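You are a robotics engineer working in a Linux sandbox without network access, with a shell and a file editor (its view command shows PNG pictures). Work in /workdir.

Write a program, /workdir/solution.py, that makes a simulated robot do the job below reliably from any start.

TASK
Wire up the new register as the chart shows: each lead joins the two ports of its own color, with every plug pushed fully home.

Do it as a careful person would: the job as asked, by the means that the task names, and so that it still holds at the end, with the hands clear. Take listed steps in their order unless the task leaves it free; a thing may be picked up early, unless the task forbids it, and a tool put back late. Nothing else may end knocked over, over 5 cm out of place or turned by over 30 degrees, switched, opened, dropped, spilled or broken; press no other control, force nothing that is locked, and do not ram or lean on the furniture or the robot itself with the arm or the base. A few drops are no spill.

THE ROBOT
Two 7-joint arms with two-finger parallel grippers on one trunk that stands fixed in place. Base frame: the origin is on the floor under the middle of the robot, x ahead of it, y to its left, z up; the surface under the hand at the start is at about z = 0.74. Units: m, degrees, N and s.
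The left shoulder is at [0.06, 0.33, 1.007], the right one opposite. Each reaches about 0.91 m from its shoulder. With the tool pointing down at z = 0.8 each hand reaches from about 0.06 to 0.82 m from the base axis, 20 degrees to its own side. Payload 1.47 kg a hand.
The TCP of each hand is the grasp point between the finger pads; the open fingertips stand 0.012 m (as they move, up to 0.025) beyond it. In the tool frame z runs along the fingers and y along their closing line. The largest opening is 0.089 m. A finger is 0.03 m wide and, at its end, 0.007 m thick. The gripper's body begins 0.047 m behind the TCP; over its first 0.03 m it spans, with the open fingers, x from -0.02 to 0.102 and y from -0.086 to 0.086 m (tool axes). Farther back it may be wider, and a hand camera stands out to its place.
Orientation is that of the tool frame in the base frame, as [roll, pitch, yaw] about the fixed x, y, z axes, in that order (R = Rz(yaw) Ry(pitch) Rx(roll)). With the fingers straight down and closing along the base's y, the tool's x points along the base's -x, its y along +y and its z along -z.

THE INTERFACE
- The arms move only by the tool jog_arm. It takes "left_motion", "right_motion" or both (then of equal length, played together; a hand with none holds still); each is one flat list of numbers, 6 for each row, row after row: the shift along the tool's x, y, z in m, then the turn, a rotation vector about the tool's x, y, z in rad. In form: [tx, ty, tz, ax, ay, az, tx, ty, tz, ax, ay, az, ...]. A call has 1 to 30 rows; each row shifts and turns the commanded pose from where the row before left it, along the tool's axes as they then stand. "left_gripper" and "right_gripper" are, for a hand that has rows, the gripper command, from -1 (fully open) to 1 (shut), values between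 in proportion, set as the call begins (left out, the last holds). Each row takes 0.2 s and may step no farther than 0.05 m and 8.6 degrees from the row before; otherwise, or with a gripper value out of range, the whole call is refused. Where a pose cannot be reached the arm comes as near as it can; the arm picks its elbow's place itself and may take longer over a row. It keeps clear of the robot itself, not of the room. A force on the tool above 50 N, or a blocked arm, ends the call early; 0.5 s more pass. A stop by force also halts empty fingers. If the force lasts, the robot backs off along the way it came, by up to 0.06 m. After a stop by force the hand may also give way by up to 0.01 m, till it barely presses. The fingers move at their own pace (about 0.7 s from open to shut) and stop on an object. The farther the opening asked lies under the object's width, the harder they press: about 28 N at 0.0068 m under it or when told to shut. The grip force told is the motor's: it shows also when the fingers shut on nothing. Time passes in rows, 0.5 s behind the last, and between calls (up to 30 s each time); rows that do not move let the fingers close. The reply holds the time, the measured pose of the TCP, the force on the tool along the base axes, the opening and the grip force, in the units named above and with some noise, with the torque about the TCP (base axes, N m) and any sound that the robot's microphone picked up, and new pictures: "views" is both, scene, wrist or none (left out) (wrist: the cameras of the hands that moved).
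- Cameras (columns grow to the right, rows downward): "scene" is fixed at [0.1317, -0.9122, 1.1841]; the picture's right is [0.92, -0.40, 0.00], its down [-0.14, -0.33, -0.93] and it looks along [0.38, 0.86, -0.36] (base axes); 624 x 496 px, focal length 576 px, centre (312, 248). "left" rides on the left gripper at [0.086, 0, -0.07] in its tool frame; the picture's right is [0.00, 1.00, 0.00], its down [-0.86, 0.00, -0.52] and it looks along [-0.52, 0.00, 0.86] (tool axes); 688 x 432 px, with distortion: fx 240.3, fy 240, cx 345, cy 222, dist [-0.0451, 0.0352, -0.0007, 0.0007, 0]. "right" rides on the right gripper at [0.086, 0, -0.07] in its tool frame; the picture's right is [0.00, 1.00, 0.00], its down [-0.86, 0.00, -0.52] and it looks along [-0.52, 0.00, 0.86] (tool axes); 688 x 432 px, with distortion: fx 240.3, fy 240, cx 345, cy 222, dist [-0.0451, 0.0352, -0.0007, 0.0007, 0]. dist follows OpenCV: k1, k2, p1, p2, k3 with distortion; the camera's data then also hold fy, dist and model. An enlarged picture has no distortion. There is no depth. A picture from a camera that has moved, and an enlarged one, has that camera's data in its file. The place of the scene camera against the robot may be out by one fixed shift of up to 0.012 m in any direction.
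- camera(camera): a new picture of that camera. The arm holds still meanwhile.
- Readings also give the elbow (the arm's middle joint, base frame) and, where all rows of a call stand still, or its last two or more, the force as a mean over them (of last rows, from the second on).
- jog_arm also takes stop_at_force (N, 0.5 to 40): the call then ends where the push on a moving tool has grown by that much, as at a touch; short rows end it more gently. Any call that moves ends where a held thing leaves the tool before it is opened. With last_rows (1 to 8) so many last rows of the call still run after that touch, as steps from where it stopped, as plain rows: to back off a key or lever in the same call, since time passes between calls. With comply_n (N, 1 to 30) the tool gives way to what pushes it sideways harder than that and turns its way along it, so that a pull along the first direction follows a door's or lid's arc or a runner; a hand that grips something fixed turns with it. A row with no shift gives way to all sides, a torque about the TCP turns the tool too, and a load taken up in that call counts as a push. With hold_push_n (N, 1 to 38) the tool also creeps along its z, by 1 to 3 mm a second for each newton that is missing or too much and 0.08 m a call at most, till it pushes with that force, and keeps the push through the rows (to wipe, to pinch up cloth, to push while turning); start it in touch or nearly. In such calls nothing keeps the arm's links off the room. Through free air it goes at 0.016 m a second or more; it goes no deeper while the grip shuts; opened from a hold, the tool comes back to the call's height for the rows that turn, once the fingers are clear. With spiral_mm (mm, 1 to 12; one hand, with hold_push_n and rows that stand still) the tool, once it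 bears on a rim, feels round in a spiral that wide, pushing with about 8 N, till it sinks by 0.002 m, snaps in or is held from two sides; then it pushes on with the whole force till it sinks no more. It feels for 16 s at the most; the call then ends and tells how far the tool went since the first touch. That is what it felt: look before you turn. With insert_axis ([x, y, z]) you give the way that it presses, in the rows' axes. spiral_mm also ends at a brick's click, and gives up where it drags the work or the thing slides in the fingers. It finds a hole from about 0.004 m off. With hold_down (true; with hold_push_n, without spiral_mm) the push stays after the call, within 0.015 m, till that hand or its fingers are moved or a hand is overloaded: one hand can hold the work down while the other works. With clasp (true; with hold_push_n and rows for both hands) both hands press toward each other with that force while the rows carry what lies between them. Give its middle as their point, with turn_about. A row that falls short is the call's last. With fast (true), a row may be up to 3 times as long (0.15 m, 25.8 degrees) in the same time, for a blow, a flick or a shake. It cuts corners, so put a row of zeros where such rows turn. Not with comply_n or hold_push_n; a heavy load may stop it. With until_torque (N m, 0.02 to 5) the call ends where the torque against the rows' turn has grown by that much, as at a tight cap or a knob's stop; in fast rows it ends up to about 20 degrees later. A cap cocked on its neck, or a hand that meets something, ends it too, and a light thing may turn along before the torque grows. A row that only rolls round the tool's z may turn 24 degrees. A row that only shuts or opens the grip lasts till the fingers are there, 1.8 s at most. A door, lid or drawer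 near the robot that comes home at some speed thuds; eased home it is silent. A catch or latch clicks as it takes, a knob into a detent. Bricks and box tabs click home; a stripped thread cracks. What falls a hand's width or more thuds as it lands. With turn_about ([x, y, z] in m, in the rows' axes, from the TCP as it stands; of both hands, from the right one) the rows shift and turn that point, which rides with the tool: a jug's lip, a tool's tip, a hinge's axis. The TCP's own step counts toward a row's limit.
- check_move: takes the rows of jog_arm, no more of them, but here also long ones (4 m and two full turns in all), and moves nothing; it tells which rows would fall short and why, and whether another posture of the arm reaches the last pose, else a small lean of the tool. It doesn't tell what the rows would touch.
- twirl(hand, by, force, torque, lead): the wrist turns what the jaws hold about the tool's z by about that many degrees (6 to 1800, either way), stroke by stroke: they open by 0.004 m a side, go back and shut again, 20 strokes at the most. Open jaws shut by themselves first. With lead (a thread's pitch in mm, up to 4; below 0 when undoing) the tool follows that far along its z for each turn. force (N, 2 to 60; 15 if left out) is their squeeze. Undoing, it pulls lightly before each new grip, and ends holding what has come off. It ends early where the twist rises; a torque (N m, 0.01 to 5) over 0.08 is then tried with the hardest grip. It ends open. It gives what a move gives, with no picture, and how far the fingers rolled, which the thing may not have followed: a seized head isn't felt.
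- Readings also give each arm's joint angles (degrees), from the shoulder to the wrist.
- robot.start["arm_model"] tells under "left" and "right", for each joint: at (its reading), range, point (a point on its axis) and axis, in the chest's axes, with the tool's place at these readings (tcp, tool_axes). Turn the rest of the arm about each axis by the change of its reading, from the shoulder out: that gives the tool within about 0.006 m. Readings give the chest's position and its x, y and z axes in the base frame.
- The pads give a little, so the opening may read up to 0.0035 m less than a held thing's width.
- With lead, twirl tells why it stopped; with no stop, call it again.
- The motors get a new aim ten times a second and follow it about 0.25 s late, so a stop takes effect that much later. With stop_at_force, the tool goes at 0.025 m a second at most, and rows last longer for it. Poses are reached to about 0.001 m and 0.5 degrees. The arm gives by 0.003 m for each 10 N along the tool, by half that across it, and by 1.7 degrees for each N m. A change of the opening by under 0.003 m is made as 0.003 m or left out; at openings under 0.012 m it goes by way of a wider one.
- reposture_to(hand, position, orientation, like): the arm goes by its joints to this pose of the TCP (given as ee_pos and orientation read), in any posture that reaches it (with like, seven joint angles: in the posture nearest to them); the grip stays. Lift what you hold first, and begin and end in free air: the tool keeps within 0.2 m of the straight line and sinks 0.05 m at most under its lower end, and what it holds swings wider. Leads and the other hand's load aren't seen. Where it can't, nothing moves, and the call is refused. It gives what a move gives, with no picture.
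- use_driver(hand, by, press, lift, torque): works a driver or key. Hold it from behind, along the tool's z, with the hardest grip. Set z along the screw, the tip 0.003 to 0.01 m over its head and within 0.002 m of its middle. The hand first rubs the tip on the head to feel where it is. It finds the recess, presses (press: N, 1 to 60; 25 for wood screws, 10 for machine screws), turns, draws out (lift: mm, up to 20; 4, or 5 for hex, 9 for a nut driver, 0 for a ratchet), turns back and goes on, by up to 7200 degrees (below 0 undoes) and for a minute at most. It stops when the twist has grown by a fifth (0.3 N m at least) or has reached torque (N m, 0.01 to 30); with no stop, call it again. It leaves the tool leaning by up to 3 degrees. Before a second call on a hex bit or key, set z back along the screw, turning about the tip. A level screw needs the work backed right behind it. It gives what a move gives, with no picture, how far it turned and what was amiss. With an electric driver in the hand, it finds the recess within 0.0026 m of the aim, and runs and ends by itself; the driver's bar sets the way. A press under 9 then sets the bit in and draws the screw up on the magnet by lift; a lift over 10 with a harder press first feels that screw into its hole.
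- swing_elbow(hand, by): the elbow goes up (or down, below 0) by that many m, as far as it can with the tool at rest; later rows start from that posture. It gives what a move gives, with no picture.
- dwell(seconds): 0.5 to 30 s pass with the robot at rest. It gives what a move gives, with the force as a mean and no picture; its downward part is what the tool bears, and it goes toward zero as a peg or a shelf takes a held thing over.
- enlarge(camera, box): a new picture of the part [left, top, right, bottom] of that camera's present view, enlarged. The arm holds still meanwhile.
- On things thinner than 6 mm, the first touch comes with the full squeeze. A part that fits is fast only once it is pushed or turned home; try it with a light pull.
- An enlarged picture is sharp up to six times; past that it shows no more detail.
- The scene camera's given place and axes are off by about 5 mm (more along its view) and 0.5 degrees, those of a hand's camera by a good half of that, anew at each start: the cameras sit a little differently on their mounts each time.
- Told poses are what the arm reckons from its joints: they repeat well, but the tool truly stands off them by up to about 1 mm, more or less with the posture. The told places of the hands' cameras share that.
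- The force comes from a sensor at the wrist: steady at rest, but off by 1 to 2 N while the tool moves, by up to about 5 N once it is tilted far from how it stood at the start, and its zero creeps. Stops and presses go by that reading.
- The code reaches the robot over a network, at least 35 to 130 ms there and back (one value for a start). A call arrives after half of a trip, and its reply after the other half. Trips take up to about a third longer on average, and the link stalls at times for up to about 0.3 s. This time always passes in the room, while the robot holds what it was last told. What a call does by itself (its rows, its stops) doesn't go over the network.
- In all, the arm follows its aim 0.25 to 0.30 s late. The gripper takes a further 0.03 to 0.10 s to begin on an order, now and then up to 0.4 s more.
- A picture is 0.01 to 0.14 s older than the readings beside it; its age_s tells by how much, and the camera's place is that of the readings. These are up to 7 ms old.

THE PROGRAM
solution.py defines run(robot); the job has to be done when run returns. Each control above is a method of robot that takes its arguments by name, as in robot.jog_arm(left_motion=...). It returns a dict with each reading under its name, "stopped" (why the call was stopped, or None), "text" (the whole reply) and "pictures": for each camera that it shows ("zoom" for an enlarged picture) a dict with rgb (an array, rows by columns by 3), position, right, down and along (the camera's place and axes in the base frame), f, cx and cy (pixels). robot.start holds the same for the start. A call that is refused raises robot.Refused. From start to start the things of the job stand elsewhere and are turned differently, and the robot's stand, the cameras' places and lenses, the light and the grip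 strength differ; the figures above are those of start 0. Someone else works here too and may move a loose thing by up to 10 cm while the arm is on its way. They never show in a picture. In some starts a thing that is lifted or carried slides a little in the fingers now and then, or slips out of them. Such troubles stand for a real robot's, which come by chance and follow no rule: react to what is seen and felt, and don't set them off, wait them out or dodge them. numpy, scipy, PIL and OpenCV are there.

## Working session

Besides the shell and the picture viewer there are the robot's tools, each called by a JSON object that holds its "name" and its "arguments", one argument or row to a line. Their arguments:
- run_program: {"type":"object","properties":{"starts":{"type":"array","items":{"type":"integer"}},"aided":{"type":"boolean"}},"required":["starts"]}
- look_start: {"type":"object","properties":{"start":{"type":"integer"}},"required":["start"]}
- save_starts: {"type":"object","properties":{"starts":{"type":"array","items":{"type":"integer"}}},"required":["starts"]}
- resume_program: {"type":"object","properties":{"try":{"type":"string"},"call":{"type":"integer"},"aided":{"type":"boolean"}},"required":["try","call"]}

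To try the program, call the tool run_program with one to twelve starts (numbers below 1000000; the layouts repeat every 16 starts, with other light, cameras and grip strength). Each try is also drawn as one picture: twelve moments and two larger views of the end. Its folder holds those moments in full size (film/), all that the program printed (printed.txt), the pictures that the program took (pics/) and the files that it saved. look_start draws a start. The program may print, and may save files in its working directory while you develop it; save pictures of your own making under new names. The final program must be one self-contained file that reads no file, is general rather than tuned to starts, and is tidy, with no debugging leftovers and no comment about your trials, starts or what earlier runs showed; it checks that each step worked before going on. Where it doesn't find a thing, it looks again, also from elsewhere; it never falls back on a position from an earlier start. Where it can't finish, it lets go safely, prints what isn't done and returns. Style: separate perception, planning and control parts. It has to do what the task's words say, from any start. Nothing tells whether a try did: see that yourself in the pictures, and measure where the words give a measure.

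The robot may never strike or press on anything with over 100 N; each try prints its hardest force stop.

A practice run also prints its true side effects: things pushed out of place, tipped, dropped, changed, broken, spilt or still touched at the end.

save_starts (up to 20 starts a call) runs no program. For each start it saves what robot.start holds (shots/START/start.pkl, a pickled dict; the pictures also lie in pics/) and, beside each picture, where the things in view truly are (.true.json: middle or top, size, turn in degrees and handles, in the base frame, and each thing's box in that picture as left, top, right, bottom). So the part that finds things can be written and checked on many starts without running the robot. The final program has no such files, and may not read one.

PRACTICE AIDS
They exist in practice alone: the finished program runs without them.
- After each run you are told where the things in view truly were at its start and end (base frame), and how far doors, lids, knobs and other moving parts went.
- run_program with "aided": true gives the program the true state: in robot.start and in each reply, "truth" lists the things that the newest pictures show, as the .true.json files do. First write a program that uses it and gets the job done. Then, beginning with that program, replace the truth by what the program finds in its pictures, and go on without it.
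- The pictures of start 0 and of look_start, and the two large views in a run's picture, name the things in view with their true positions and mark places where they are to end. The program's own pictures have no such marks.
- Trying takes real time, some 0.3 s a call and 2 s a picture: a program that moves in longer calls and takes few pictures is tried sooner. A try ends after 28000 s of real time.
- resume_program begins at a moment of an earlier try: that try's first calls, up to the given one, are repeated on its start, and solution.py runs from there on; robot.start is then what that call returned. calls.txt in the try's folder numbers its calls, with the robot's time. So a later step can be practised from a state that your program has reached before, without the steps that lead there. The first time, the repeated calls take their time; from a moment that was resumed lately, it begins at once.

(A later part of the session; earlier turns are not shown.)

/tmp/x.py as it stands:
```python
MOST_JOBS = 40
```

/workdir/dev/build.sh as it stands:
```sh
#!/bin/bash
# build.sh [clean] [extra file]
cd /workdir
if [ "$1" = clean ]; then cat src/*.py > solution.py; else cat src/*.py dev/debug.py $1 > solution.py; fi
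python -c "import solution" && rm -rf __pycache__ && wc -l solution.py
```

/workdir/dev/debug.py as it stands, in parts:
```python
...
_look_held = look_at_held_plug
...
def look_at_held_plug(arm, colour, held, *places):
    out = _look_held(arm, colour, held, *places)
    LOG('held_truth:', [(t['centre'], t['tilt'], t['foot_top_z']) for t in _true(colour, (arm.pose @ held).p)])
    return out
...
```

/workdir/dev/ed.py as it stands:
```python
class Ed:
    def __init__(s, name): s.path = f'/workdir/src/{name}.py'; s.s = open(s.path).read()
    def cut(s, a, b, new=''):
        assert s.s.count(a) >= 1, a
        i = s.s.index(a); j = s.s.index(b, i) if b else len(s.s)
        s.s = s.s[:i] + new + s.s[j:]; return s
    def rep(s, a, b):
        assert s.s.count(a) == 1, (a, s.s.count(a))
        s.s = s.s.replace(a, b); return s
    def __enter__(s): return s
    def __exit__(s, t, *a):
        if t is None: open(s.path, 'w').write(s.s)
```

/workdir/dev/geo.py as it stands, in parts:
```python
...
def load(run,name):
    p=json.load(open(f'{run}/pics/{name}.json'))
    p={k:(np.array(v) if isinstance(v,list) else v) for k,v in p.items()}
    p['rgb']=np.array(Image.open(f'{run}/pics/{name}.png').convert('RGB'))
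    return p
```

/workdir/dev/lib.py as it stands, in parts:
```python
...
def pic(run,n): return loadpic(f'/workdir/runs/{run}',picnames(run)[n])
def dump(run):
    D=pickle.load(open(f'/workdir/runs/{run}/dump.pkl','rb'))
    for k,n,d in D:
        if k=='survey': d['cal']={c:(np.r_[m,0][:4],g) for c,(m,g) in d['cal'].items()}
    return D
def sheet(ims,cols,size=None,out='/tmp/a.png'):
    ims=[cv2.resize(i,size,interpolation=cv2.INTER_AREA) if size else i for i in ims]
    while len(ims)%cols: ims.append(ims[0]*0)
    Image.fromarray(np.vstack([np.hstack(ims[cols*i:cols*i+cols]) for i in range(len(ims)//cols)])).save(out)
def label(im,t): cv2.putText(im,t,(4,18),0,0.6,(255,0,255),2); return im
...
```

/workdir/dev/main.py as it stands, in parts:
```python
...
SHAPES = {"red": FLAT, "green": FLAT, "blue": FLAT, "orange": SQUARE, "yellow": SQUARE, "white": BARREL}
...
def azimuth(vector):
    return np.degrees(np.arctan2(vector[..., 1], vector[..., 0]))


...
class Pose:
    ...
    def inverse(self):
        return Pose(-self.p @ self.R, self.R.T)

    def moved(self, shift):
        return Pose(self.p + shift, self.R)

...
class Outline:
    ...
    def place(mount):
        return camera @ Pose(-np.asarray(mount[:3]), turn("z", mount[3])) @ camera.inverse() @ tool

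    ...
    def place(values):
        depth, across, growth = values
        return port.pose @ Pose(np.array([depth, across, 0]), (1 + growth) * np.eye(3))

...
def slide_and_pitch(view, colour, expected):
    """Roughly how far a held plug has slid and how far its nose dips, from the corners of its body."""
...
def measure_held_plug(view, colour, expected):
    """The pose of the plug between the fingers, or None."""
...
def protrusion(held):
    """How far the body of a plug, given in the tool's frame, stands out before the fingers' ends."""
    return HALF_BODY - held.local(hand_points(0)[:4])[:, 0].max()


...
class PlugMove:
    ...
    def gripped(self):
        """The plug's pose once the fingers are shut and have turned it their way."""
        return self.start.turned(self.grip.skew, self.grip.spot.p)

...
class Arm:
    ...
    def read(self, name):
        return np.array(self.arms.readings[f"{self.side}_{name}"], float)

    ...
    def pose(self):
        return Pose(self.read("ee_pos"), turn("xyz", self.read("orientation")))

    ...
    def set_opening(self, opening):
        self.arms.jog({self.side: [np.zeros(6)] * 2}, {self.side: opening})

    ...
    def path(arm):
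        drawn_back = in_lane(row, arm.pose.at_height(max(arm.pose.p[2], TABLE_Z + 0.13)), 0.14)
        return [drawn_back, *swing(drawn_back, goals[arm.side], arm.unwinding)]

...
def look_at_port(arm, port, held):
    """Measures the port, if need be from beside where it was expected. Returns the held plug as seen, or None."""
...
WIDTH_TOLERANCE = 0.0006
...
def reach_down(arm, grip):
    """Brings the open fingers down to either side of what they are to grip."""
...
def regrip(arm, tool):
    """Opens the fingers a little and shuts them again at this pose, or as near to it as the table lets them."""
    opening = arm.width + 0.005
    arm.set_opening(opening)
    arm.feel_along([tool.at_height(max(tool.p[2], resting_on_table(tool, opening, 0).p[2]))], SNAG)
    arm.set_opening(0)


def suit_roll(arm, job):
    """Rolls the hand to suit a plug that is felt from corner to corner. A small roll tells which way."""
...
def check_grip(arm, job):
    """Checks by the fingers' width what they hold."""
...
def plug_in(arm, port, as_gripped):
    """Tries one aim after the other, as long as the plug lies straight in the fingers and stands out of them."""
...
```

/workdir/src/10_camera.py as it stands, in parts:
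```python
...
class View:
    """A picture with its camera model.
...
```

View /tmp/a.png

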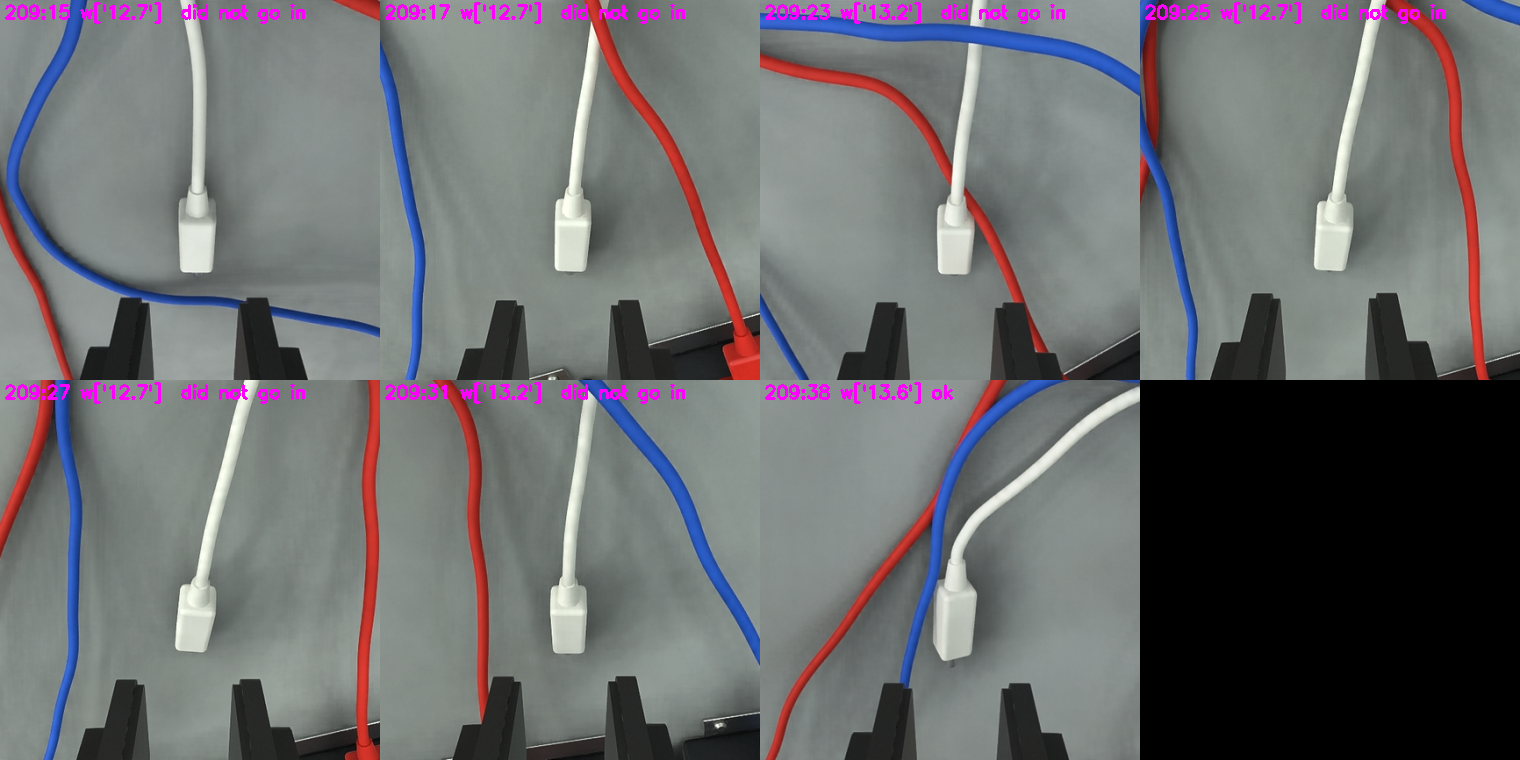

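```bash
cd /workdir && sed -n 55,75p dev/debug.py; grep -n -A14 "^def colour_shade" src/*.py; cat > /tmp/w.py <<'EOF'
import sys; sys.path.insert(0,'/workdir/dev')
from lib import *
import ast
out=[]
for r in sorted(glob.glob('/workdir/runs/0[456]*')):
    run=os.path.basename(r)
    try: L=open(r+'/log.txt').read()
    except: continue
    for b in L.split('choose_job:')[1:]:
        if ' white[' not in b.split('\n')[0]: continue
        for k,(n,m,t) in enumerate(re.findall(r'#(\d+) enlarge.*\nmeasure_held_plug: (.*)\nheld_truth: (.*)',b)):
            t=ast.literal_eval(t)
            if t: out.append((run,int(n),k,t[0][1],m))
pickle.dump(out,open('/tmp/white.pkl','wb'))
import collections
print(len(out),sorted(collections.Counter(o[3] for o in out if o[2]==0).items()))
print([(o[0][1:3]+o[0][9:],o[1],o[3]) for o in out if o[2]<2 and abs(o[3]-90)>4])
EOF
python /tmp/w.py
```

```text
_run = run
def run(robot):
    global _R
    _R = _Robot(robot)
    try: _run(_R)
    except Exception:
        LOG(traceback.format_exc()); print(traceback.format_exc()[-600:])
    print('clock', _R.clock, 'calls', _R.n)
_look_held = look_at_held_plug
def _true(colour, p):
    T = [t for t in (_R.truth or []) if 'plug' in t['name'] and colour in t['name']]
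    return sorted(T, key=lambda t: np.linalg.norm(np.array(t['centre']) - p))[:1]
def look_at_held_plug(arm, colour, held, *places):
    out = _look_held(arm, colour, held, *places)
    LOG('held_truth:', [(t['centre'], t['tilt'], t['foot_top_z']) for t in _true(colour, (arm.pose @ held).p)])
    return out
_press = press_to_bottom
def press_to_bottom(arm, port, rest):
    x = arm.pose.p[0]; out = _press(arm, port, rest)
    LOG(f'press_to_bottom: {out} {port.colour} {arm.side} res {port.resistance:.0f} moved {1000*(arm.pose.p[0]-x):.1f}')
    return out
src/20_ports.py:52:def colour_shade(view, colour):
src/20_ports.py-53-    """A picture that is bright where the colour is, and changes evenly across its blurred edges."""
src/20_ports.py-54-    if colour == "white":
src/20_ports.py-55-        return view.rgb.min(2)
src/20_ports.py-56-    pure = cv2.cvtColor(np.float32([[[np.mean(HUES[colour]) % 360, 1, 1]]]), cv2.COLOR_HSV2RGB)[0, 0]
src/20_ports.py-57-    return view.rgb @ np.float32(unit(pure - pure.mean()))
src/20_ports.py-58-
src/20_ports.py-59-
src/20_ports.py-60-def port_outline(shape, visible_width=None):
src/20_ports.py-61-    """A port's edges: those of its patch and of its rim, or as much as shows through a gap this wide."""
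src/20_ports.py-62-    half_y, half_z = np.array(PATCH) / 2
src/20_ports.py-63-    span = half_y - 0.004 if visible_width is None else visible_width / 2
src/20_ports.py-64-    edges = [((0, -span, z), (0, span, z), (0, 0, 0)) for z in (-half_z, half_z)]
src/20_ports.py-65-    if visible_width is None:
src/20_ports.py-66-        edges += [((0, y, 0.004 - half_z), (0, y, half_z - 0.004), (0, 0, 0)) for y in (-half_y, half_y)]
208 [(64, 2), (66, 1), (67, 2), (69, 1), (72, 1), (73, 1), (78, 1), (81, 1), (85, 1), (87, 2), (89, 3), (90, 79)]
[('47157', 509, 78), ('47157', 512, 81), ('48162', 434, 81), ('48162', 437, 81), ('52164', 567, 85), ('62209', 477, 73), ('62209', 480, 73), ('62209', 607, 72), ('62209', 610, 72), ('62209', 707, 69), ('62209', 710, 69), ('62209', 886, 67), ('62209', 889, 68), ('62209', 943, 67), ('62209', 946, 67), ('62209', 994, 64), ('62209', 997, 64), ('62209', 1043, 64), ('62209', 1046, 64), ('62209', 1202, 66), ('62209', 1205, 66)]
```

```bash
cd /workdir && cat > /tmp/w2.py <<'EOF'
import sys; sys.path.insert(0,'/workdir/dev')
from lib import *
W=pickle.load(open('/tmp/white.pkl','rb'))
a=[o for o in W if o[2]<2 and abs(o[3]-90)>4]; a=[a[i] for i in (0,1,2,3,5,6,11,12,15,16)]
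b=[o for o in W if o[2]<2 and o[3]==90]; b=[b[i] for i in (0,1,20,21,50,51,80,81,110,111,130,131,140,141)]
ims=[]
for run,n,k,t,m in a+b:
    im=pic(run,n)['rgb']; h,w=im.shape[:2]; im=np.ascontiguousarray(im[:,w//2-130:w//2+130]).astype('u1')
    ims.append(label(im,f'{run[9:]}:{n} {t}'))
sheet(ims,8)
EOF
python /tmp/w2.py; grep -n "measure_held" dev/debug.py | cut -c1-400; sed -n 330,339p src/30_plugs.py; grep -n -A32 "^def fit_outline" src/10_camera.py;  grep -n -A22 "^def body_outline" src/*.py
```

```text
50:_trace('measure_held_plug', lambda o, v, c, e: _ps(o and e.inverse() @ o), lambda o, v, c, e: dict(colour=c, expected=(e.p, e.R), out=o and (o.p, o.R)))
def holds_plug(tables, port):
    """Whether the nearest view shows a plug of the port's colour in it."""
    table = nearest_table(tables, port.pose.p)
    back = grid(np.linspace(-0.013, -0.003, 6), np.linspace(-0.003, 0.003, 4), SHAPES[port.colour].height / 2)
    rgb = sample(table.view.rgb, table.view.project(port.seat.apply(back)))
    return colour_masks(rgb, table.grey)[port.colour].mean() > 0.3


def displaced(shape, along, across, pitch, widening=0.0):
    """A plug's pose against the level one, if it has slid and lay on the table with one end raised."""
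108:def fit_outline(view, shade, outline, place, spread, reaches, start=None):
109-    """Fits the pose place(values) so that the outline lies on the shade's edges.
110-
111-    `spread` says how far each value is expected from zero. Returns the values and, for each
112-    edge, the share of its points that ended on an edge of the picture.
113-    """
114-    spread = np.asarray(spread, float)
115-    values = np.zeros(len(spread)) if start is None else np.asarray(start, float)
116-    for reach in reaches:
117-        pixels, normals = outline.pixels(view, place(values))
118-        offsets, strength = edge_offsets(shade, pixels, normals, reach)
119-        targets = pixels + offsets[:, None] * normals
120-        weight = np.minimum(strength / (np.percentile(strength, 60) + 1e-9), 1) * view.shows(targets, 2)
121-        scale = max(0.6, 0.25 * reach)
122-
123-        def misses(trial):
124-            return ((outline.pixels(view, place(trial))[0] - targets) * normals).sum(1)
125-
126-        for _ in range(6):
127-            miss = misses(values)
128-            slope = np.stack([(misses(values + 0.01 * step) - miss) * 100 for step in np.diag(spread)], 1)
129-            trust = weight / (1 + (miss / scale) ** 2) / scale ** 2
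130-            normal = slope.T @ (slope * trust[:, None]) + np.eye(len(spread))
131-            values = values - spread * np.linalg.solve(normal, slope.T @ (trust * miss) + values / spread)
132-    found = (np.abs(misses(values)) < 1.5) & (weight > 0.25)
133-    return values, np.bincount(outline.numbers, found) / np.bincount(outline.numbers)
134-
135-
136-def best_placement(view, shade, outline, place, trials, gap):
137-    """Of the trial values, those for which the shade is brightest inside the outline against outside."""
138-    def contrast(values):
139-        pixels, normals = outline.pixels(view, place(values))
140-        pairs = sample(shade, np.stack([pixels - gap * normals, pixels + gap * normals], 1))
src/30_plugs.py:12:def body_outline(view, pose, section):
src/30_plugs.py-13-    """The silhouette of a plug's rounded body from this view, but for where its collar hides it."""
src/30_plugs.py-14-    corners = body_corners(section, BODY_ROUNDING)
src/30_plugs.py-15-    hull = corners[cv2.convexHull(view.project(pose.apply(corners)).astype(np.float32), returnPoints=False).ravel()]
src/30_plugs.py-16-    sides = list(zip(hull, np.roll(hull, -1, axis=0)))
src/30_plugs.py-17-    outline = Outline([(start, end, (0, 0, 0)) for start, end in sides], BODY_ROUNDING, spacing=0.0007)
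src/30_plugs.py-18-    behind = np.linspace(-HALF_BODY, -HALF_BODY - 2 * COLLAR, 30)[:, None] * X
src/30_plugs.py-19-    collar = view.project(pose.apply(behind))
src/30_plugs.py-20-    distance = np.linalg.norm(outline.pixels(view, pose)[0][:, None] - collar, axis=2).min(1)
src/30_plugs.py-21-    return outline.part(distance > 0.0043 * view.focal[0] / view.depth(pose.p))
src/30_plugs.py-22-
src/30_plugs.py-23-
src/30_plugs.py-24-class TableMap:
src/30_plugs.py-25-    """One view laid out on the table, a millimetre a cell, with the places of each colour."""
src/30_plugs.py-26-
src/30_plugs.py-27-    CELL = 0.001
src/30_plugs.py-28-    LEVEL = 0.005
src/30_plugs.py-29-    OVERHANG = 0.045
src/30_plugs.py-30-
src/30_plugs.py-31-    def __init__(self, view, row, ports):
src/30_plugs.py-32-        self.view = view
src/30_plugs.py-33-        depth, half_length = TABLE_DEPTH + self.OVERHANG, TABLE_HALF_LENGTH - 0.005
src/30_plugs.py-34-        self.frame = row @ Pose(np.array([-depth, -half_length, self.LEVEL]))Traceback (most recent call last):
  File "/tmp/w2.py", line 5, in <module>
    b=[o for o in W if o[2]<2 and o[3]==90]; b=[b[i] for i in (0,1,20,21,50,51,80,81,110,111,130,131,140,141)]
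                                                ~^^^
IndexError: list index out of range
```

View /tmp/a.png

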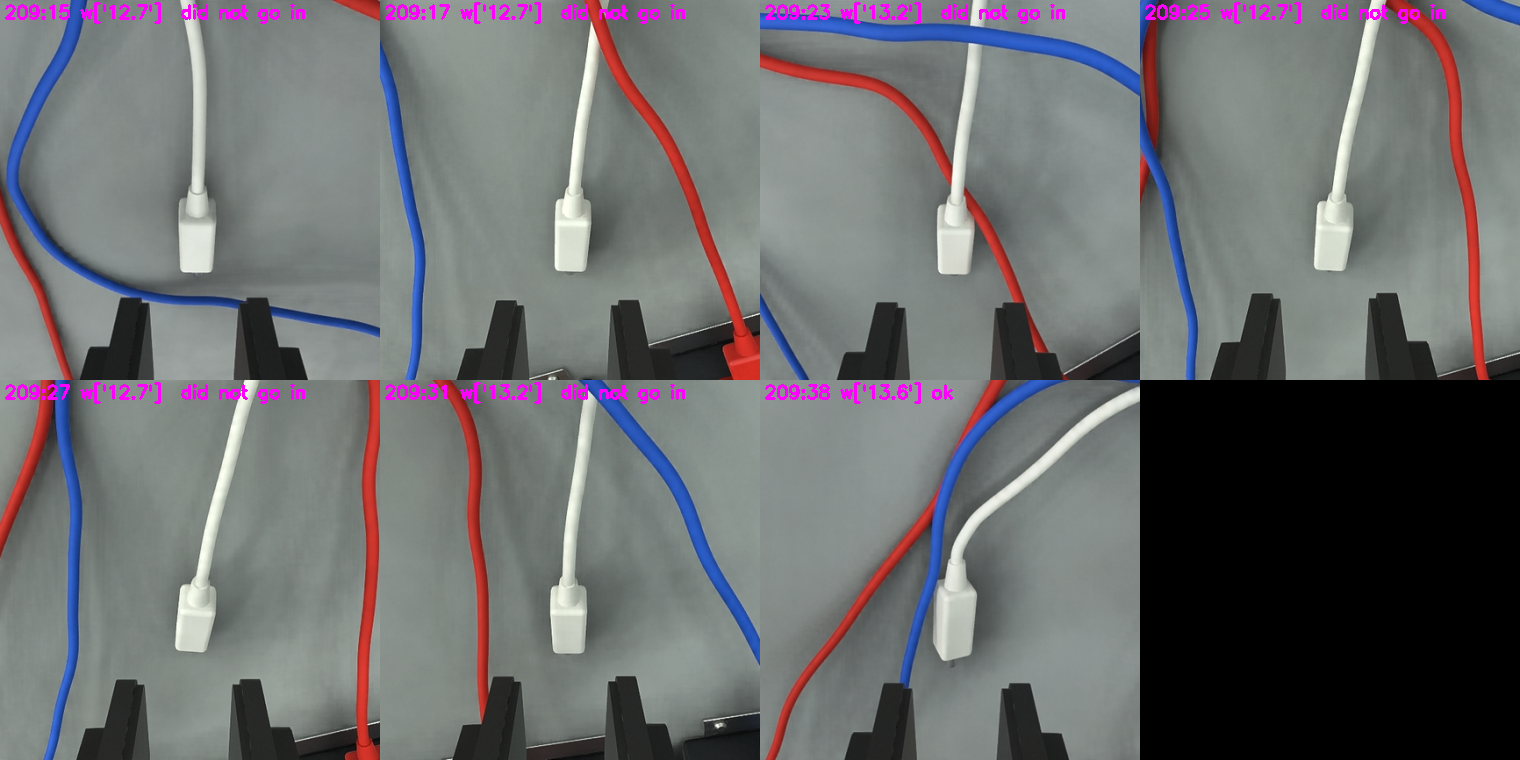

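```bash
cd /workdir && sed -i 's/130,131,140,141/100,101,120,121/' /tmp/w2.py && rm /tmp/a.png && python /tmp/w2.py
```

```text
(no output)
```

View /tmp/a.png

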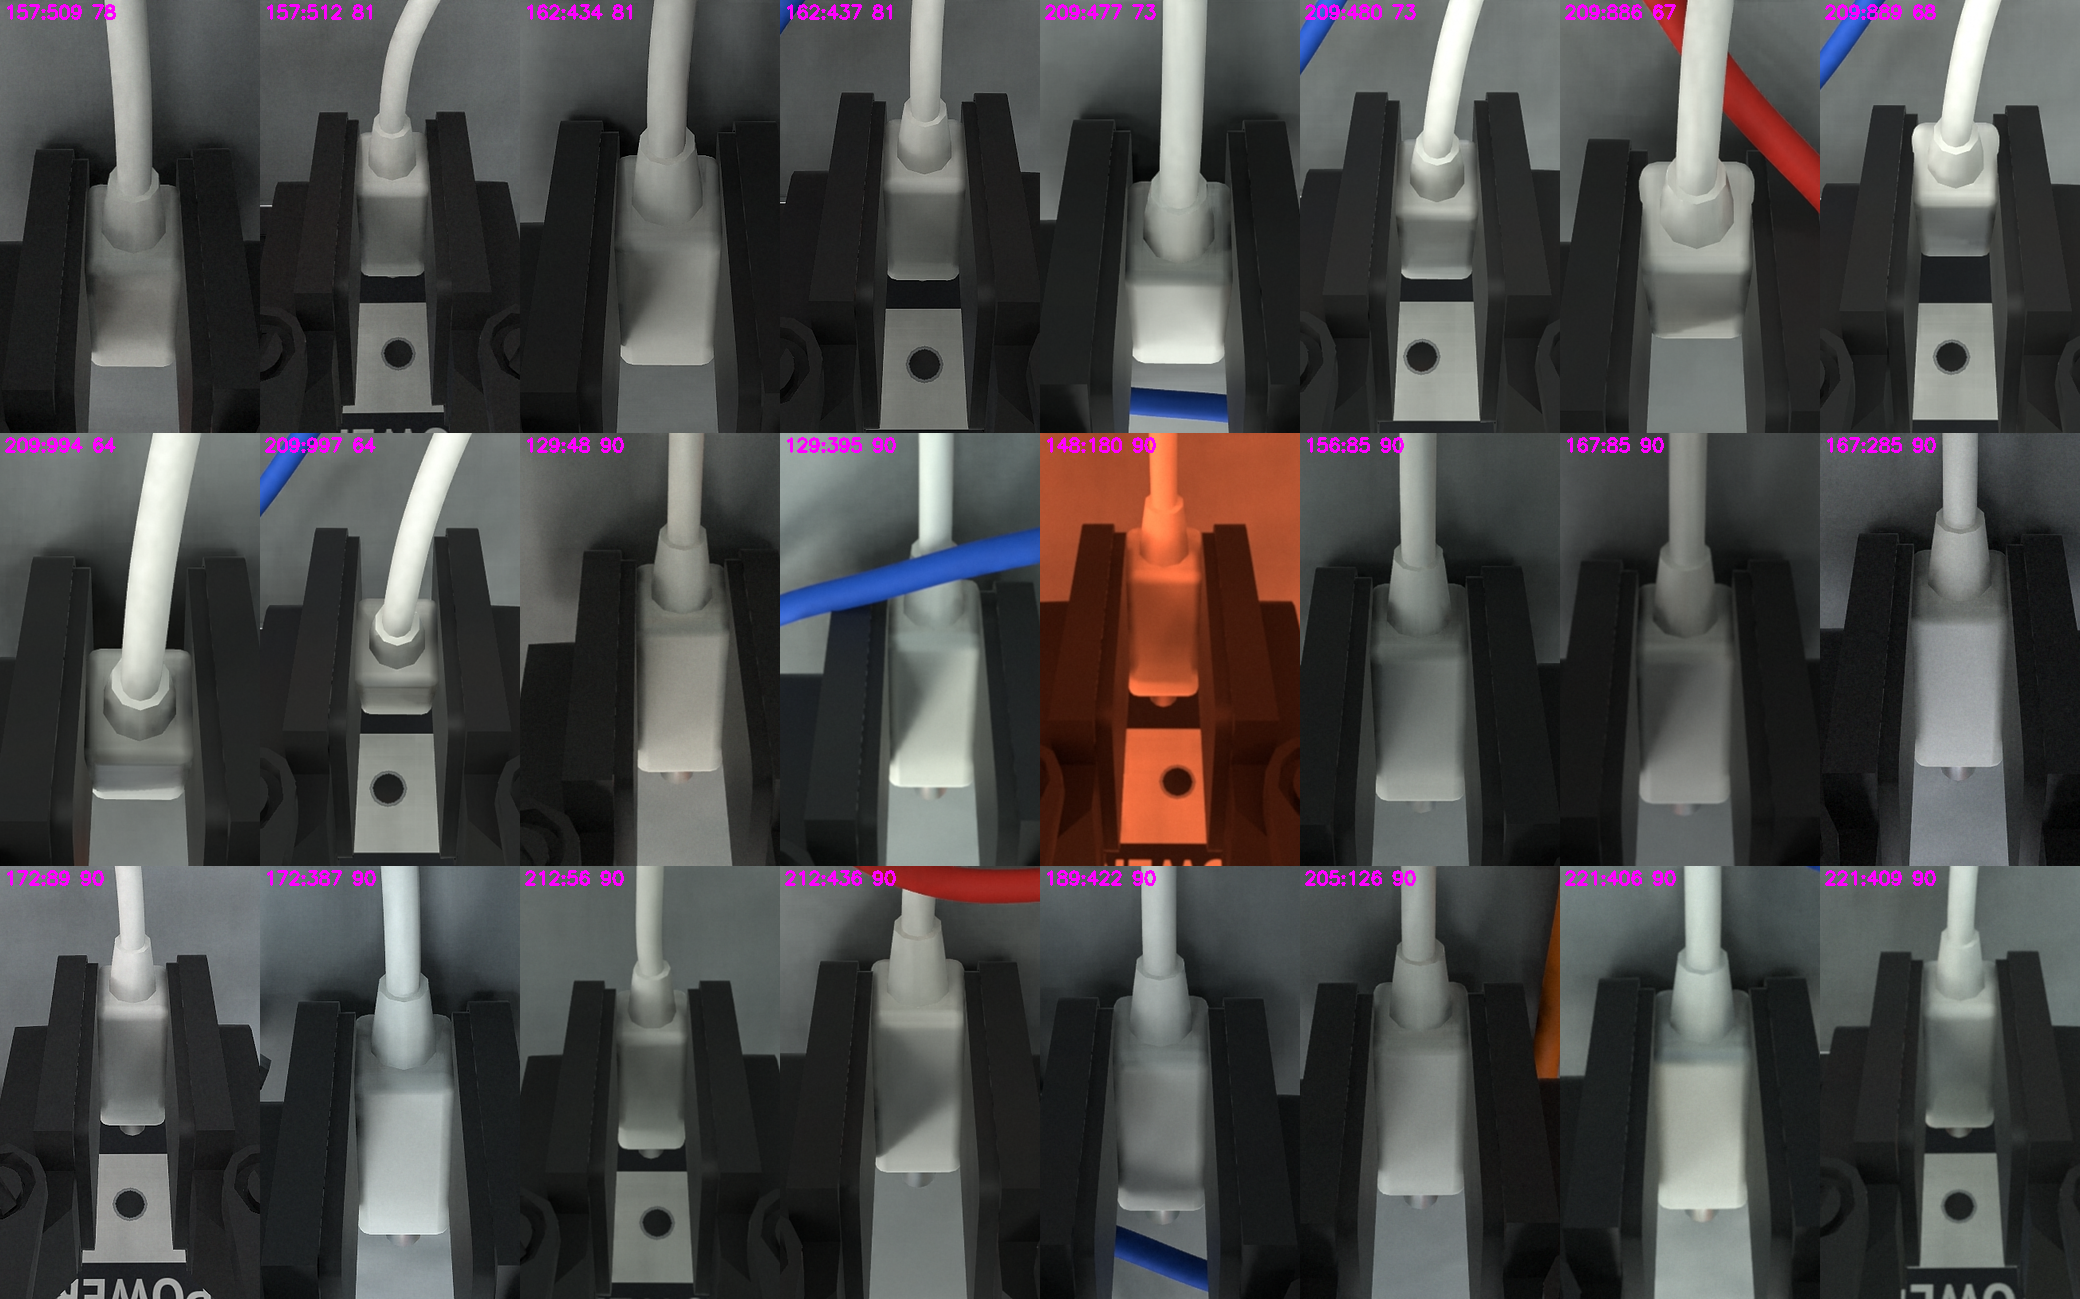

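```bash
cd /workdir && grep -n "^def " dev/lib.py; cat > /tmp/w3.py <<'EOF'
import sys; sys.path.insert(0,'/workdir/dev')
from lib import *
W=pickle.load(open('/tmp/white.pkl','rb')); S=[]
for run,n,k,t,m in W:
    D=dump(run); d=[d for kk,mm,d in D if kk=='measure_held_plug' and mm==n][0]
    side=re.search(rf"#{n} enlarge .'camera': '(\w+)'",open(f'/workdir/runs/{run}/log.txt').read()).group(1)
    cal=[d for kk,mm,d in D if kk=='survey'][0]['cal'][side]
    p=pic(run,n); p['rgb']=p['rgb'].astype('u1')
    S.append((f'{run[1:3]}_{run[9:]}:{n}',k,90-t,p,cal,d['expected']))
pickle.dump(S,open('/tmp/white2.pkl','wb'))
EOF
python /tmp/w3.py; cat > /tmp/w4.py <<'EOF'
import sys; sys.path.insert(0,'/workdir/dev')
from lib import *
import multiprocessing as mp
S=pickle.load(open('/tmp/white2.pkl','rb'))
def one(s):
    name,k,t,p,cal,e=s; v=View(p,*cal); e=Pose(*e)
    a,pi=slide_and_pitch(v,'white',e); o=measure_held_plug(v,'white',e)
    o=o and e.inverse()@o
    return name,k,t,pi,round(a*1000,1),o and (round(np.degrees(np.arcsin(-o.R[2,0]))),round(o.p[0]*1000,1))
R=mp.Pool(4).map(one,S)
print('none',sum(r[-1] is None for r in R),'of',len(R), 'bad',sum(r[-1] is not None and abs(r[-1][0]-r[2])>3 for r in R))
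print('; '.join(f'{r[0]} k{r[1]} true {r[2]} coarse {r[3]},{r[4]} fine {r[5] and (r[5][0],float(r[5][1]))}' for r in R if (r[-1] is None or abs(r[-1][0]-r[2])>3) and r[1]<3))
EOF
python /tmp/w4.py | head -1
cat > /tmp/e.py <<'EOF'
import sys; sys.path.insert(0,'/workdir/dev')
from ed import Ed
with Ed('30_plugs') as e:
    e.rep('''    spans = [(1, 0.003, y)] if colour == "white" else''','''    spans = [(1, 0.003, y), (-1, 0.0044, 0.0052)] if colour == "white" else''')
    e.rep('''    pitches = (0,) if colour == "white" else range(-6, 28, 2)
''','''    pitches = range(0 if colour == "white" else -6, 28, 2)
''')
EOF
python /tmp/e.py; dev/build.sh /tmp/x.py; python /tmp/w4.py; grep -n -A28 "^class Outline" src/10_camera.py
```

```text
8:def toolpose(st,side): return Pose(np.array(st[side+'_ee_pos']),Rotation.from_euler('xyz',st[side+'_orientation'],degrees=True).as_matrix())
9:def loadpic(run,name):
14:def mapimage(tables):
23:def drawplugs(im,t,plugs):
32:def picnames(run):
37:def pic(run,n): return loadpic(f'/workdir/runs/{run}',picnames(run)[n])
38:def dump(run):
43:def sheet(ims,cols,size=None,out='/tmp/a.png'):
47:def label(im,t): cv2.putText(im,t,(4,18),0,0.6,(255,0,255),2); return im
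48:def overviews(run,scale=0.6):
58:def scene(run,n):
63:def rounds(run): return [m for k,m,d in dump(run) if k=='loose_plugs']
64:def pl(p): return f"{p.colour}{(p.pose.p[:2]*1000).round().astype(int).tolist()}h{p.pose.yaw:.0f}{'SIDE'*p.on_side}{'HIDDEN'*p.is_hidden}"
65:def jb(j): return 'None' if j is None else f"{j.side} {pl(j.plug)} {'CABLE' if j.grip.is_on_cable else 'body'}{(j.grip.spot.p[:2]*1000).round()} t{j.grip.tilt:.0f}{' rev'*j.grip.is_reversed} e{j.grip.entry*1000:.0f} c{j.grip.cost:.2f} -> {type(j).__name__} {(j.target.p[:2]*1000).round()}h{j.target.yaw:.0f} turns {j.reaching_turn:.0f} {j.carrying_turn:.0f} cost {j.cost:.2f}"
none 3 of 208 bad 42
2302 solution.py
none 2 of 208 bad 16
47_132:245 k1 true 0 coarse 12,4.5 fine (14, 4.2); 47_173:355 k0 true 0 coarse 2,0.0 fine (5, -0.3); 48_165:82 k0 true 0 coarse 26,1.5 fine None; 48_165:85 k1 true 0 coarse 14,1.0 fine None; 48_167:88 k1 true -2 coarse 14,2.5 fine (19, 2.9); 48_174:101 k1 true -2 coarse 12,1.0 fine (14, 0.7); 52_161:382 k0 true 0 coarse 2,-0.5 fine (10, -1.0); 52_164:570 k1 true 4 coarse 0,-0.5 fine (0, -0.9); 62_209:55 k1 true -1 coarse 16,1.0 fine (15, 0.7); 62_209:477 k0 true 17 coarse 4,6.0 fine (3, 6.4); 62_209:480 k1 true 17 coarse 0,0.0 fine (0, -0.2); 62_209:494 k2 true 18 coarse 0,-1.0 fine (0, -1.1); 62_209:610 k1 true 18 coarse 0,0.0 fine (0, -0.2); 62_209:886 k0 true 23 coarse 22,-5.0 fine (27, -6.0); 62_209:1060 k2 true 26 coarse 0,1.0 fine (0, 0.9); 62_212:439 k1 true -4 coarse 0,-3.0 fine (0, -3.1); 62_220:333 k1 true -3 coarse 12,0.0 fine (15, -0.1)
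58:class Outline:
59-    """Points on the edges of a thing, in its own frame, each with a direction and a point on its bright side."""
60-
61-    def __init__(self, edges, radius=0.0, spacing=0.001):
62-        points, tangents, insides, numbers = [], [], [], []
63-        for number, (start, end, inside) in enumerate(edges):
64-            start, end = np.asarray(start, float), np.asarray(end, float)
65-            count = max(3, int(np.linalg.norm(end - start) / spacing))
66-            for share in (np.arange(count) + 0.5) / count:
67-                points.append(start + share * (end - start))
68-                tangents.append(unit(end - start))
69-                insides.append(inside)
70-                numbers.append(number)
71-        self.points, self.tangents = np.array(points), np.array(tangents)
72-        self.insides, self.numbers, self.radius = np.array(insides, float), np.array(numbers), radius
73-
74-    def part(self, keep):
75-        """Drops all but these points."""
76-        self.points, self.tangents, self.insides = self.points[keep], self.tangents[keep], self.insides[keep]
77-        self.numbers = np.unique(self.numbers[keep], return_inverse=True)[1]
78-        return self
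79-
80-    def pixels(self, view, pose):
81-        """The outline's pixels and outward normals when the thing has this pose."""
82-        points = pose.apply(self.points)
83-        pixels = view.project(points)
84-        along = view.project(points + 1e-4 * self.tangents @ pose.R.T) - pixels
85-        normals = along[:, ::-1] * [1, -1] / (np.linalg.norm(along, axis=1, keepdims=True) + 1e-12)
86-        normals *= np.sign(((pixels - view.project(pose.apply(self.insides))) * normals).sum(1))[:, None]
```

```bash
cd /workdir && cat > /tmp/e.py <<'EOF'
import sys; sys.path.insert(0,'/workdir/dev')
from ed import Ed
with Ed('00_head') as e:
    e.rep("    is_hidden: bool = False\n", "    is_hidden: bool = False\n    pitch: float = None         # how far its nose dips, if that is settled\n")
    e.rep('''        return azimuth(self.R[:, 0])
''', '''        return azimuth(self.R[:, 0])

    @property
    def pitch(self):
        return -np.degrees(np.arcsin(self.R[2, 0]))
''')
with Ed('30_plugs') as e:
    e.rep("def slide_and_pitch(view, colour, expected):", "def slide_and_pitch(view, colour, expected, pitches):")
    e.rep('''    pitches = range(0 if colour == "white" else -6, 28, 2)
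''','')
    e.cut("def measure_held_plug", "    def place(values):\n        return expected @ displaced", '''def measure_held_plug(view, colour, expected, known_pitch):
    """The pose of the plug between the fingers, or None."""
    shape, pitches = SHAPES[colour], (0, *range(8, 28, 2)) if colour == "white" else range(-6, 28, 2)
    along, pitch = slide_and_pitch(view, colour, expected, pitches if known_pitch is None else [known_pitch])

''')
    e.rep("3 if pitch else 0.3, 0.05)", "3 if pitch and known_pitch is None else 0.3, 0.05)")
with Ed('50_control') as e:
    e.rep("def look_at_held_plug(arm, colour, held, *places):", "def look_at_held_plug(arm, plug, held, *places):")
    e.rep("""    plug = measure_held_plug(view, colour, expected)
    return view, plug and arm.pose.inverse() @ plug""", """    seen = measure_held_plug(view, plug.colour, expected, plug.pitch)
    return view, seen and arm.pose.inverse() @ seen""")
    e.rep("def look_at_port(arm, port, held):", "def look_at_port(arm, port, plug, held):")
    e.rep("look_at_held_plug(arm, port.colour, held,", "look_at_held_plug(arm, plug, held,")
    e.rep("def plug_in(arm, port, as_gripped):", "def plug_in(arm, port, plug, as_gripped):")
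    e.rep("look_at_port(arm, port, as_gripped)", "look_at_port(arm, port, plug, as_gripped)")
    e.rep("plug_in(arm, job.port, held)", "plug_in(arm, job.port, job.plug, held)")
    e.cut("def take_hold", "def check_hold", '''def free_nose(arm, job, held):
    """Looks at the gripped plug, and grips it farther back if it stands out too little to go home."""
    for _ in range(2):
        _, seen = look_at_held_plug(arm, job.plug, held)
        if not seen or protrusion(seen) > 0.002:
            break
        regrip(arm, arm.pose.moved((protrusion(seen) - protrusion(held)) * job.gripped.R[:, 0]))
        check_grip(arm, job)
    if job.plug.colour == "white":  # its rear edge shows only against its own shadow, so not once it is lifted
        job.plug.pitch = (held.inverse() @ seen).pitch if seen else 0.0


def take_hold(arm, job):
    """Grips a plug or its cable. Returns the plug's pose in the tool's frame."""
    reach_down(arm, job.grip)
    arm.set_opening(0)
    if job.ends_in_port and not SHAPES[job.plug.colour].is_round and arm.width > job.grip.width + WIDTH_TOLERANCE:
        suit_roll(arm, job)
    check_grip(arm, job)
    if not job.ends_in_port:
        return job.held
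    held = Pose((arm.pose.inverse() @ job.gripped).p * (1, 0, 1), job.held.R)
    if isinstance(job, Insertion):
        free_nose(arm, job, held)
    return held


''')
EOF
python /tmp/e.py
python - <<'EOF'
p='/workdir/dev/debug.py'; s=open(p).read()
s=s.replace("lambda o, v, c, e: _ps","lambda o, v, c, e, k: _ps").replace("lambda o, v, c, e: dict(colour=c, exp","lambda o, v, c, e, k: dict(colour=c, exp")
s=s.replace("def look_at_held_plug(arm, colour, held, *places):\n    out = _look_held(arm, colour, held, *places)","def look_at_held_plug(arm, plug, held, *places):\n    out = _look_held(arm, plug, held, *places); colour = plug.colour")
open(p,'w').write(s)
EOF
dev/build.sh /tmp/x.py; cat > /tmp/w4.py <<'EOF'
import sys; sys.path.insert(0,'/workdir/dev')
from lib import *
S=pickle.load(open('/tmp/white2.pkl','rb')); R=[]
for name,k,t,p,cal,e in S:
    v=View(p,*cal); e=Pose(*e)
    on_table=e.p[2]<0.76
    o=measure_held_plug(v,'white',e,None if on_table else kp)
    o=o and e.inverse()@o
    if on_table: kp=o.pitch if o else 0
    R.append((name,k,t,o and (round(o.pitch),round(float(o.p[0])*1000,1))))
print('none',sum(r[-1] is None for r in R),'of',len(R), 'bad',sum(r[-1] is not None and abs(r[-1][0]-r[2])>3 for r in R))
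print([r for r in R if (r[-1] is None or abs(r[-1][0]-r[2])>3 or abs(r[2])>4 or abs(r[-1][1])>2.5) and r[1]<2])
EOF
python /tmp/w4.py
```

```text
2314 solution.py
none 1 of 208 bad 5
[('47_132:242', 0, 0, (0, 4.5)), ('47_132:245', 1, 0, (0, 4.7)), ('47_157:509', 0, 12, (11, -0.3)), ('47_157:512', 1, 9, (11, 0.7)), ('48_162:434', 0, 9, (8, 0.1)), ('48_162:437', 1, 9, (8, -0.4)), ('48_165:82', 0, 0, None), ('48_167:85', 0, 0, (0, 2.7)), ('48_167:88', 1, -2, (0, 3.2)), ('48_170:367', 0, 1, (0, 2.8)), ('52_164:521', 0, 0, (0, -8.6)), ('52_164:524', 1, -1, (-1, -8.4)), ('52_164:567', 0, 5, (0, -0.0)), ('52_164:570', 1, 4, (0, -0.9)), ('62_209:477', 0, 17, (17, -0.4)), ('62_209:480', 1, 17, (17, -0.6)), ('62_209:607', 0, 18, (18, 0.2)), ('62_209:610', 1, 18, (18, -0.6)), ('62_209:707', 0, 21, (21, 0.0)), ('62_209:710', 1, 21, (21, 0.3)), ('62_209:886', 0, 23, (27, -6.0)), ('62_209:889', 1, 22, (28, -6.2)), ('62_209:943', 0, 23, (23, -0.2)), ('62_209:946', 1, 23, (23, 0.4)), ('62_209:994', 0, 26, (26, -0.6)), ('62_209:997', 1, 26, (26, -0.1)), ('62_209:1043', 0, 26, (26, 0.1)), ('62_209:1046', 1, 26, (26, 0.4)), ('62_209:1202', 0, 24, (24, 0.4)), ('62_209:1205', 1, 24, (24, 0.8)), ('62_209:1371', 0, 3, (0, -3.6)), ('62_212:53', 0, 0, (0, 3.3)), ('62_212:56', 1, 0, (0, 4.4)), ('62_212:436', 0, 0, (0, -2.9)), ('62_212:439', 1, -4, (0, -3.1))]
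```

```bash
cd /workdir && cp -r src old/src_v18 && awk 'length>120' src/*.py | head; wc src/*.py; cat dev/build.sh; cat dev/res.py; cat /tmp/np.py; cat /tmp/x.py; ls | head -30; ls runs 2>/dev/null | tail -12
```

```text
   211    985   7249 src/00_head.py
   143    906   7431 src/10_camera.py
   143    949   7684 src/20_ports.py
   378   2399  19964 src/30_plugs.py
   726   4350  35925 src/40_plan.py
   629   3037  27511 src/50_control.py
  2230  12626 105764 total
#!/bin/bash
# build.sh [clean] [extra file]
cd /workdir
if [ "$1" = clean ]; then cat src/*.py > solution.py; else cat src/*.py dev/debug.py $1 > solution.py; fi
python -c "import solution" && rm -rf __pycache__ && wc -l solution.py
"""res.py run:call:rounds ... [extra.py] : builds solution.py so that it goes on from those calls of earlier tries."""
import sys, pickle, base64, subprocess, numpy as np
st = pickle.load(open('/workdir/shots/0/start.pkl', 'rb'))
st = {k: v for k, v in st.items() if k not in ('text', 'truth')}
st['pictures'] = {c: {k: v for k, v in p.items() if k != 'rgb'} for c, p in st['pictures'].items()}
B, extra = {}, ''
for a in sys.argv[1:]:
    if a.endswith('.py'): extra += open(a).read(); continue
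    run, call, rounds = a.split(':'); run = run.replace('_', '_start')
    D = pickle.load(open(f'/workdir/runs/{run}/dump.pkl', 'rb'))
    S = [d for k, n, d in D if k == 'survey'][0]
    filled = [d for k, n, d in D if k == 'loose_plugs' and n <= int(call) + 3][-1]['filled']
    B[run.split('start')[1]] = S, filled, ([d for k, n, d in D if k == 'easy'] or [{}])[0], int(rounds)
blob = base64.b64encode(pickle.dumps((B, st))).decode()
open('/tmp/resume.py', 'w').write(f'''
import base64, os, re
def _resume(robot):
    global MOST_JOBS
    B, st = pickle.loads(base64.b64decode("{blob}"))
    S, filled, easy, MOST_JOBS = B[re.search(r'start(\\d+)', os.getcwd()).group(1)]
    for p in st['pictures'].values(): p['rgb'] = np.zeros((432, 688, 3), 'u1')
    now, robot.start = robot.start, st
    arms = Arms(robot); arms.readings = robot.dwell(seconds=0.5)
    for c, m in arms.arm.items(): m.mount, m.gains = np.r_[S['cal'][c][0], 0][:4], S['cal'][c][1]; m.easy_posture = easy.get(c)
    row = Pose(*S['row']); ports = [Port(c, Pose(p, R), f, 22.0) for (c, p, R), f in zip(S['ports'], filled)]
    _DUMP.append(('survey', 0, S)); _DUMP.append(('easy', 0, easy))
    return arms, row, ports
def _run(robot):
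    arms, row, ports = _resume(robot)
    wire_up(arms, row, ports)
    print('open ports', [p.colour for p in ports if not p.filled])
''' + extra)
subprocess.run(['/workdir/dev/build.sh', '/tmp/resume.py'])
def _run(robot):
    arms, row, ports = _resume(robot)
    plug_all_in(arms, row, ports, Planner(row, ports, functools.partial(arms.can_do, row)))
    print('open ports', [p.colour for p in ports if not p.filled])
MOST_JOBS = 40
dev
old
pics
runs
shots
solution.py
src
start0
060_start205
061_start205
062_start209
062_start212
062_start219
062_start220
062_start221
062_start225
062_start228
062_start235
062_start236
062_start237
```

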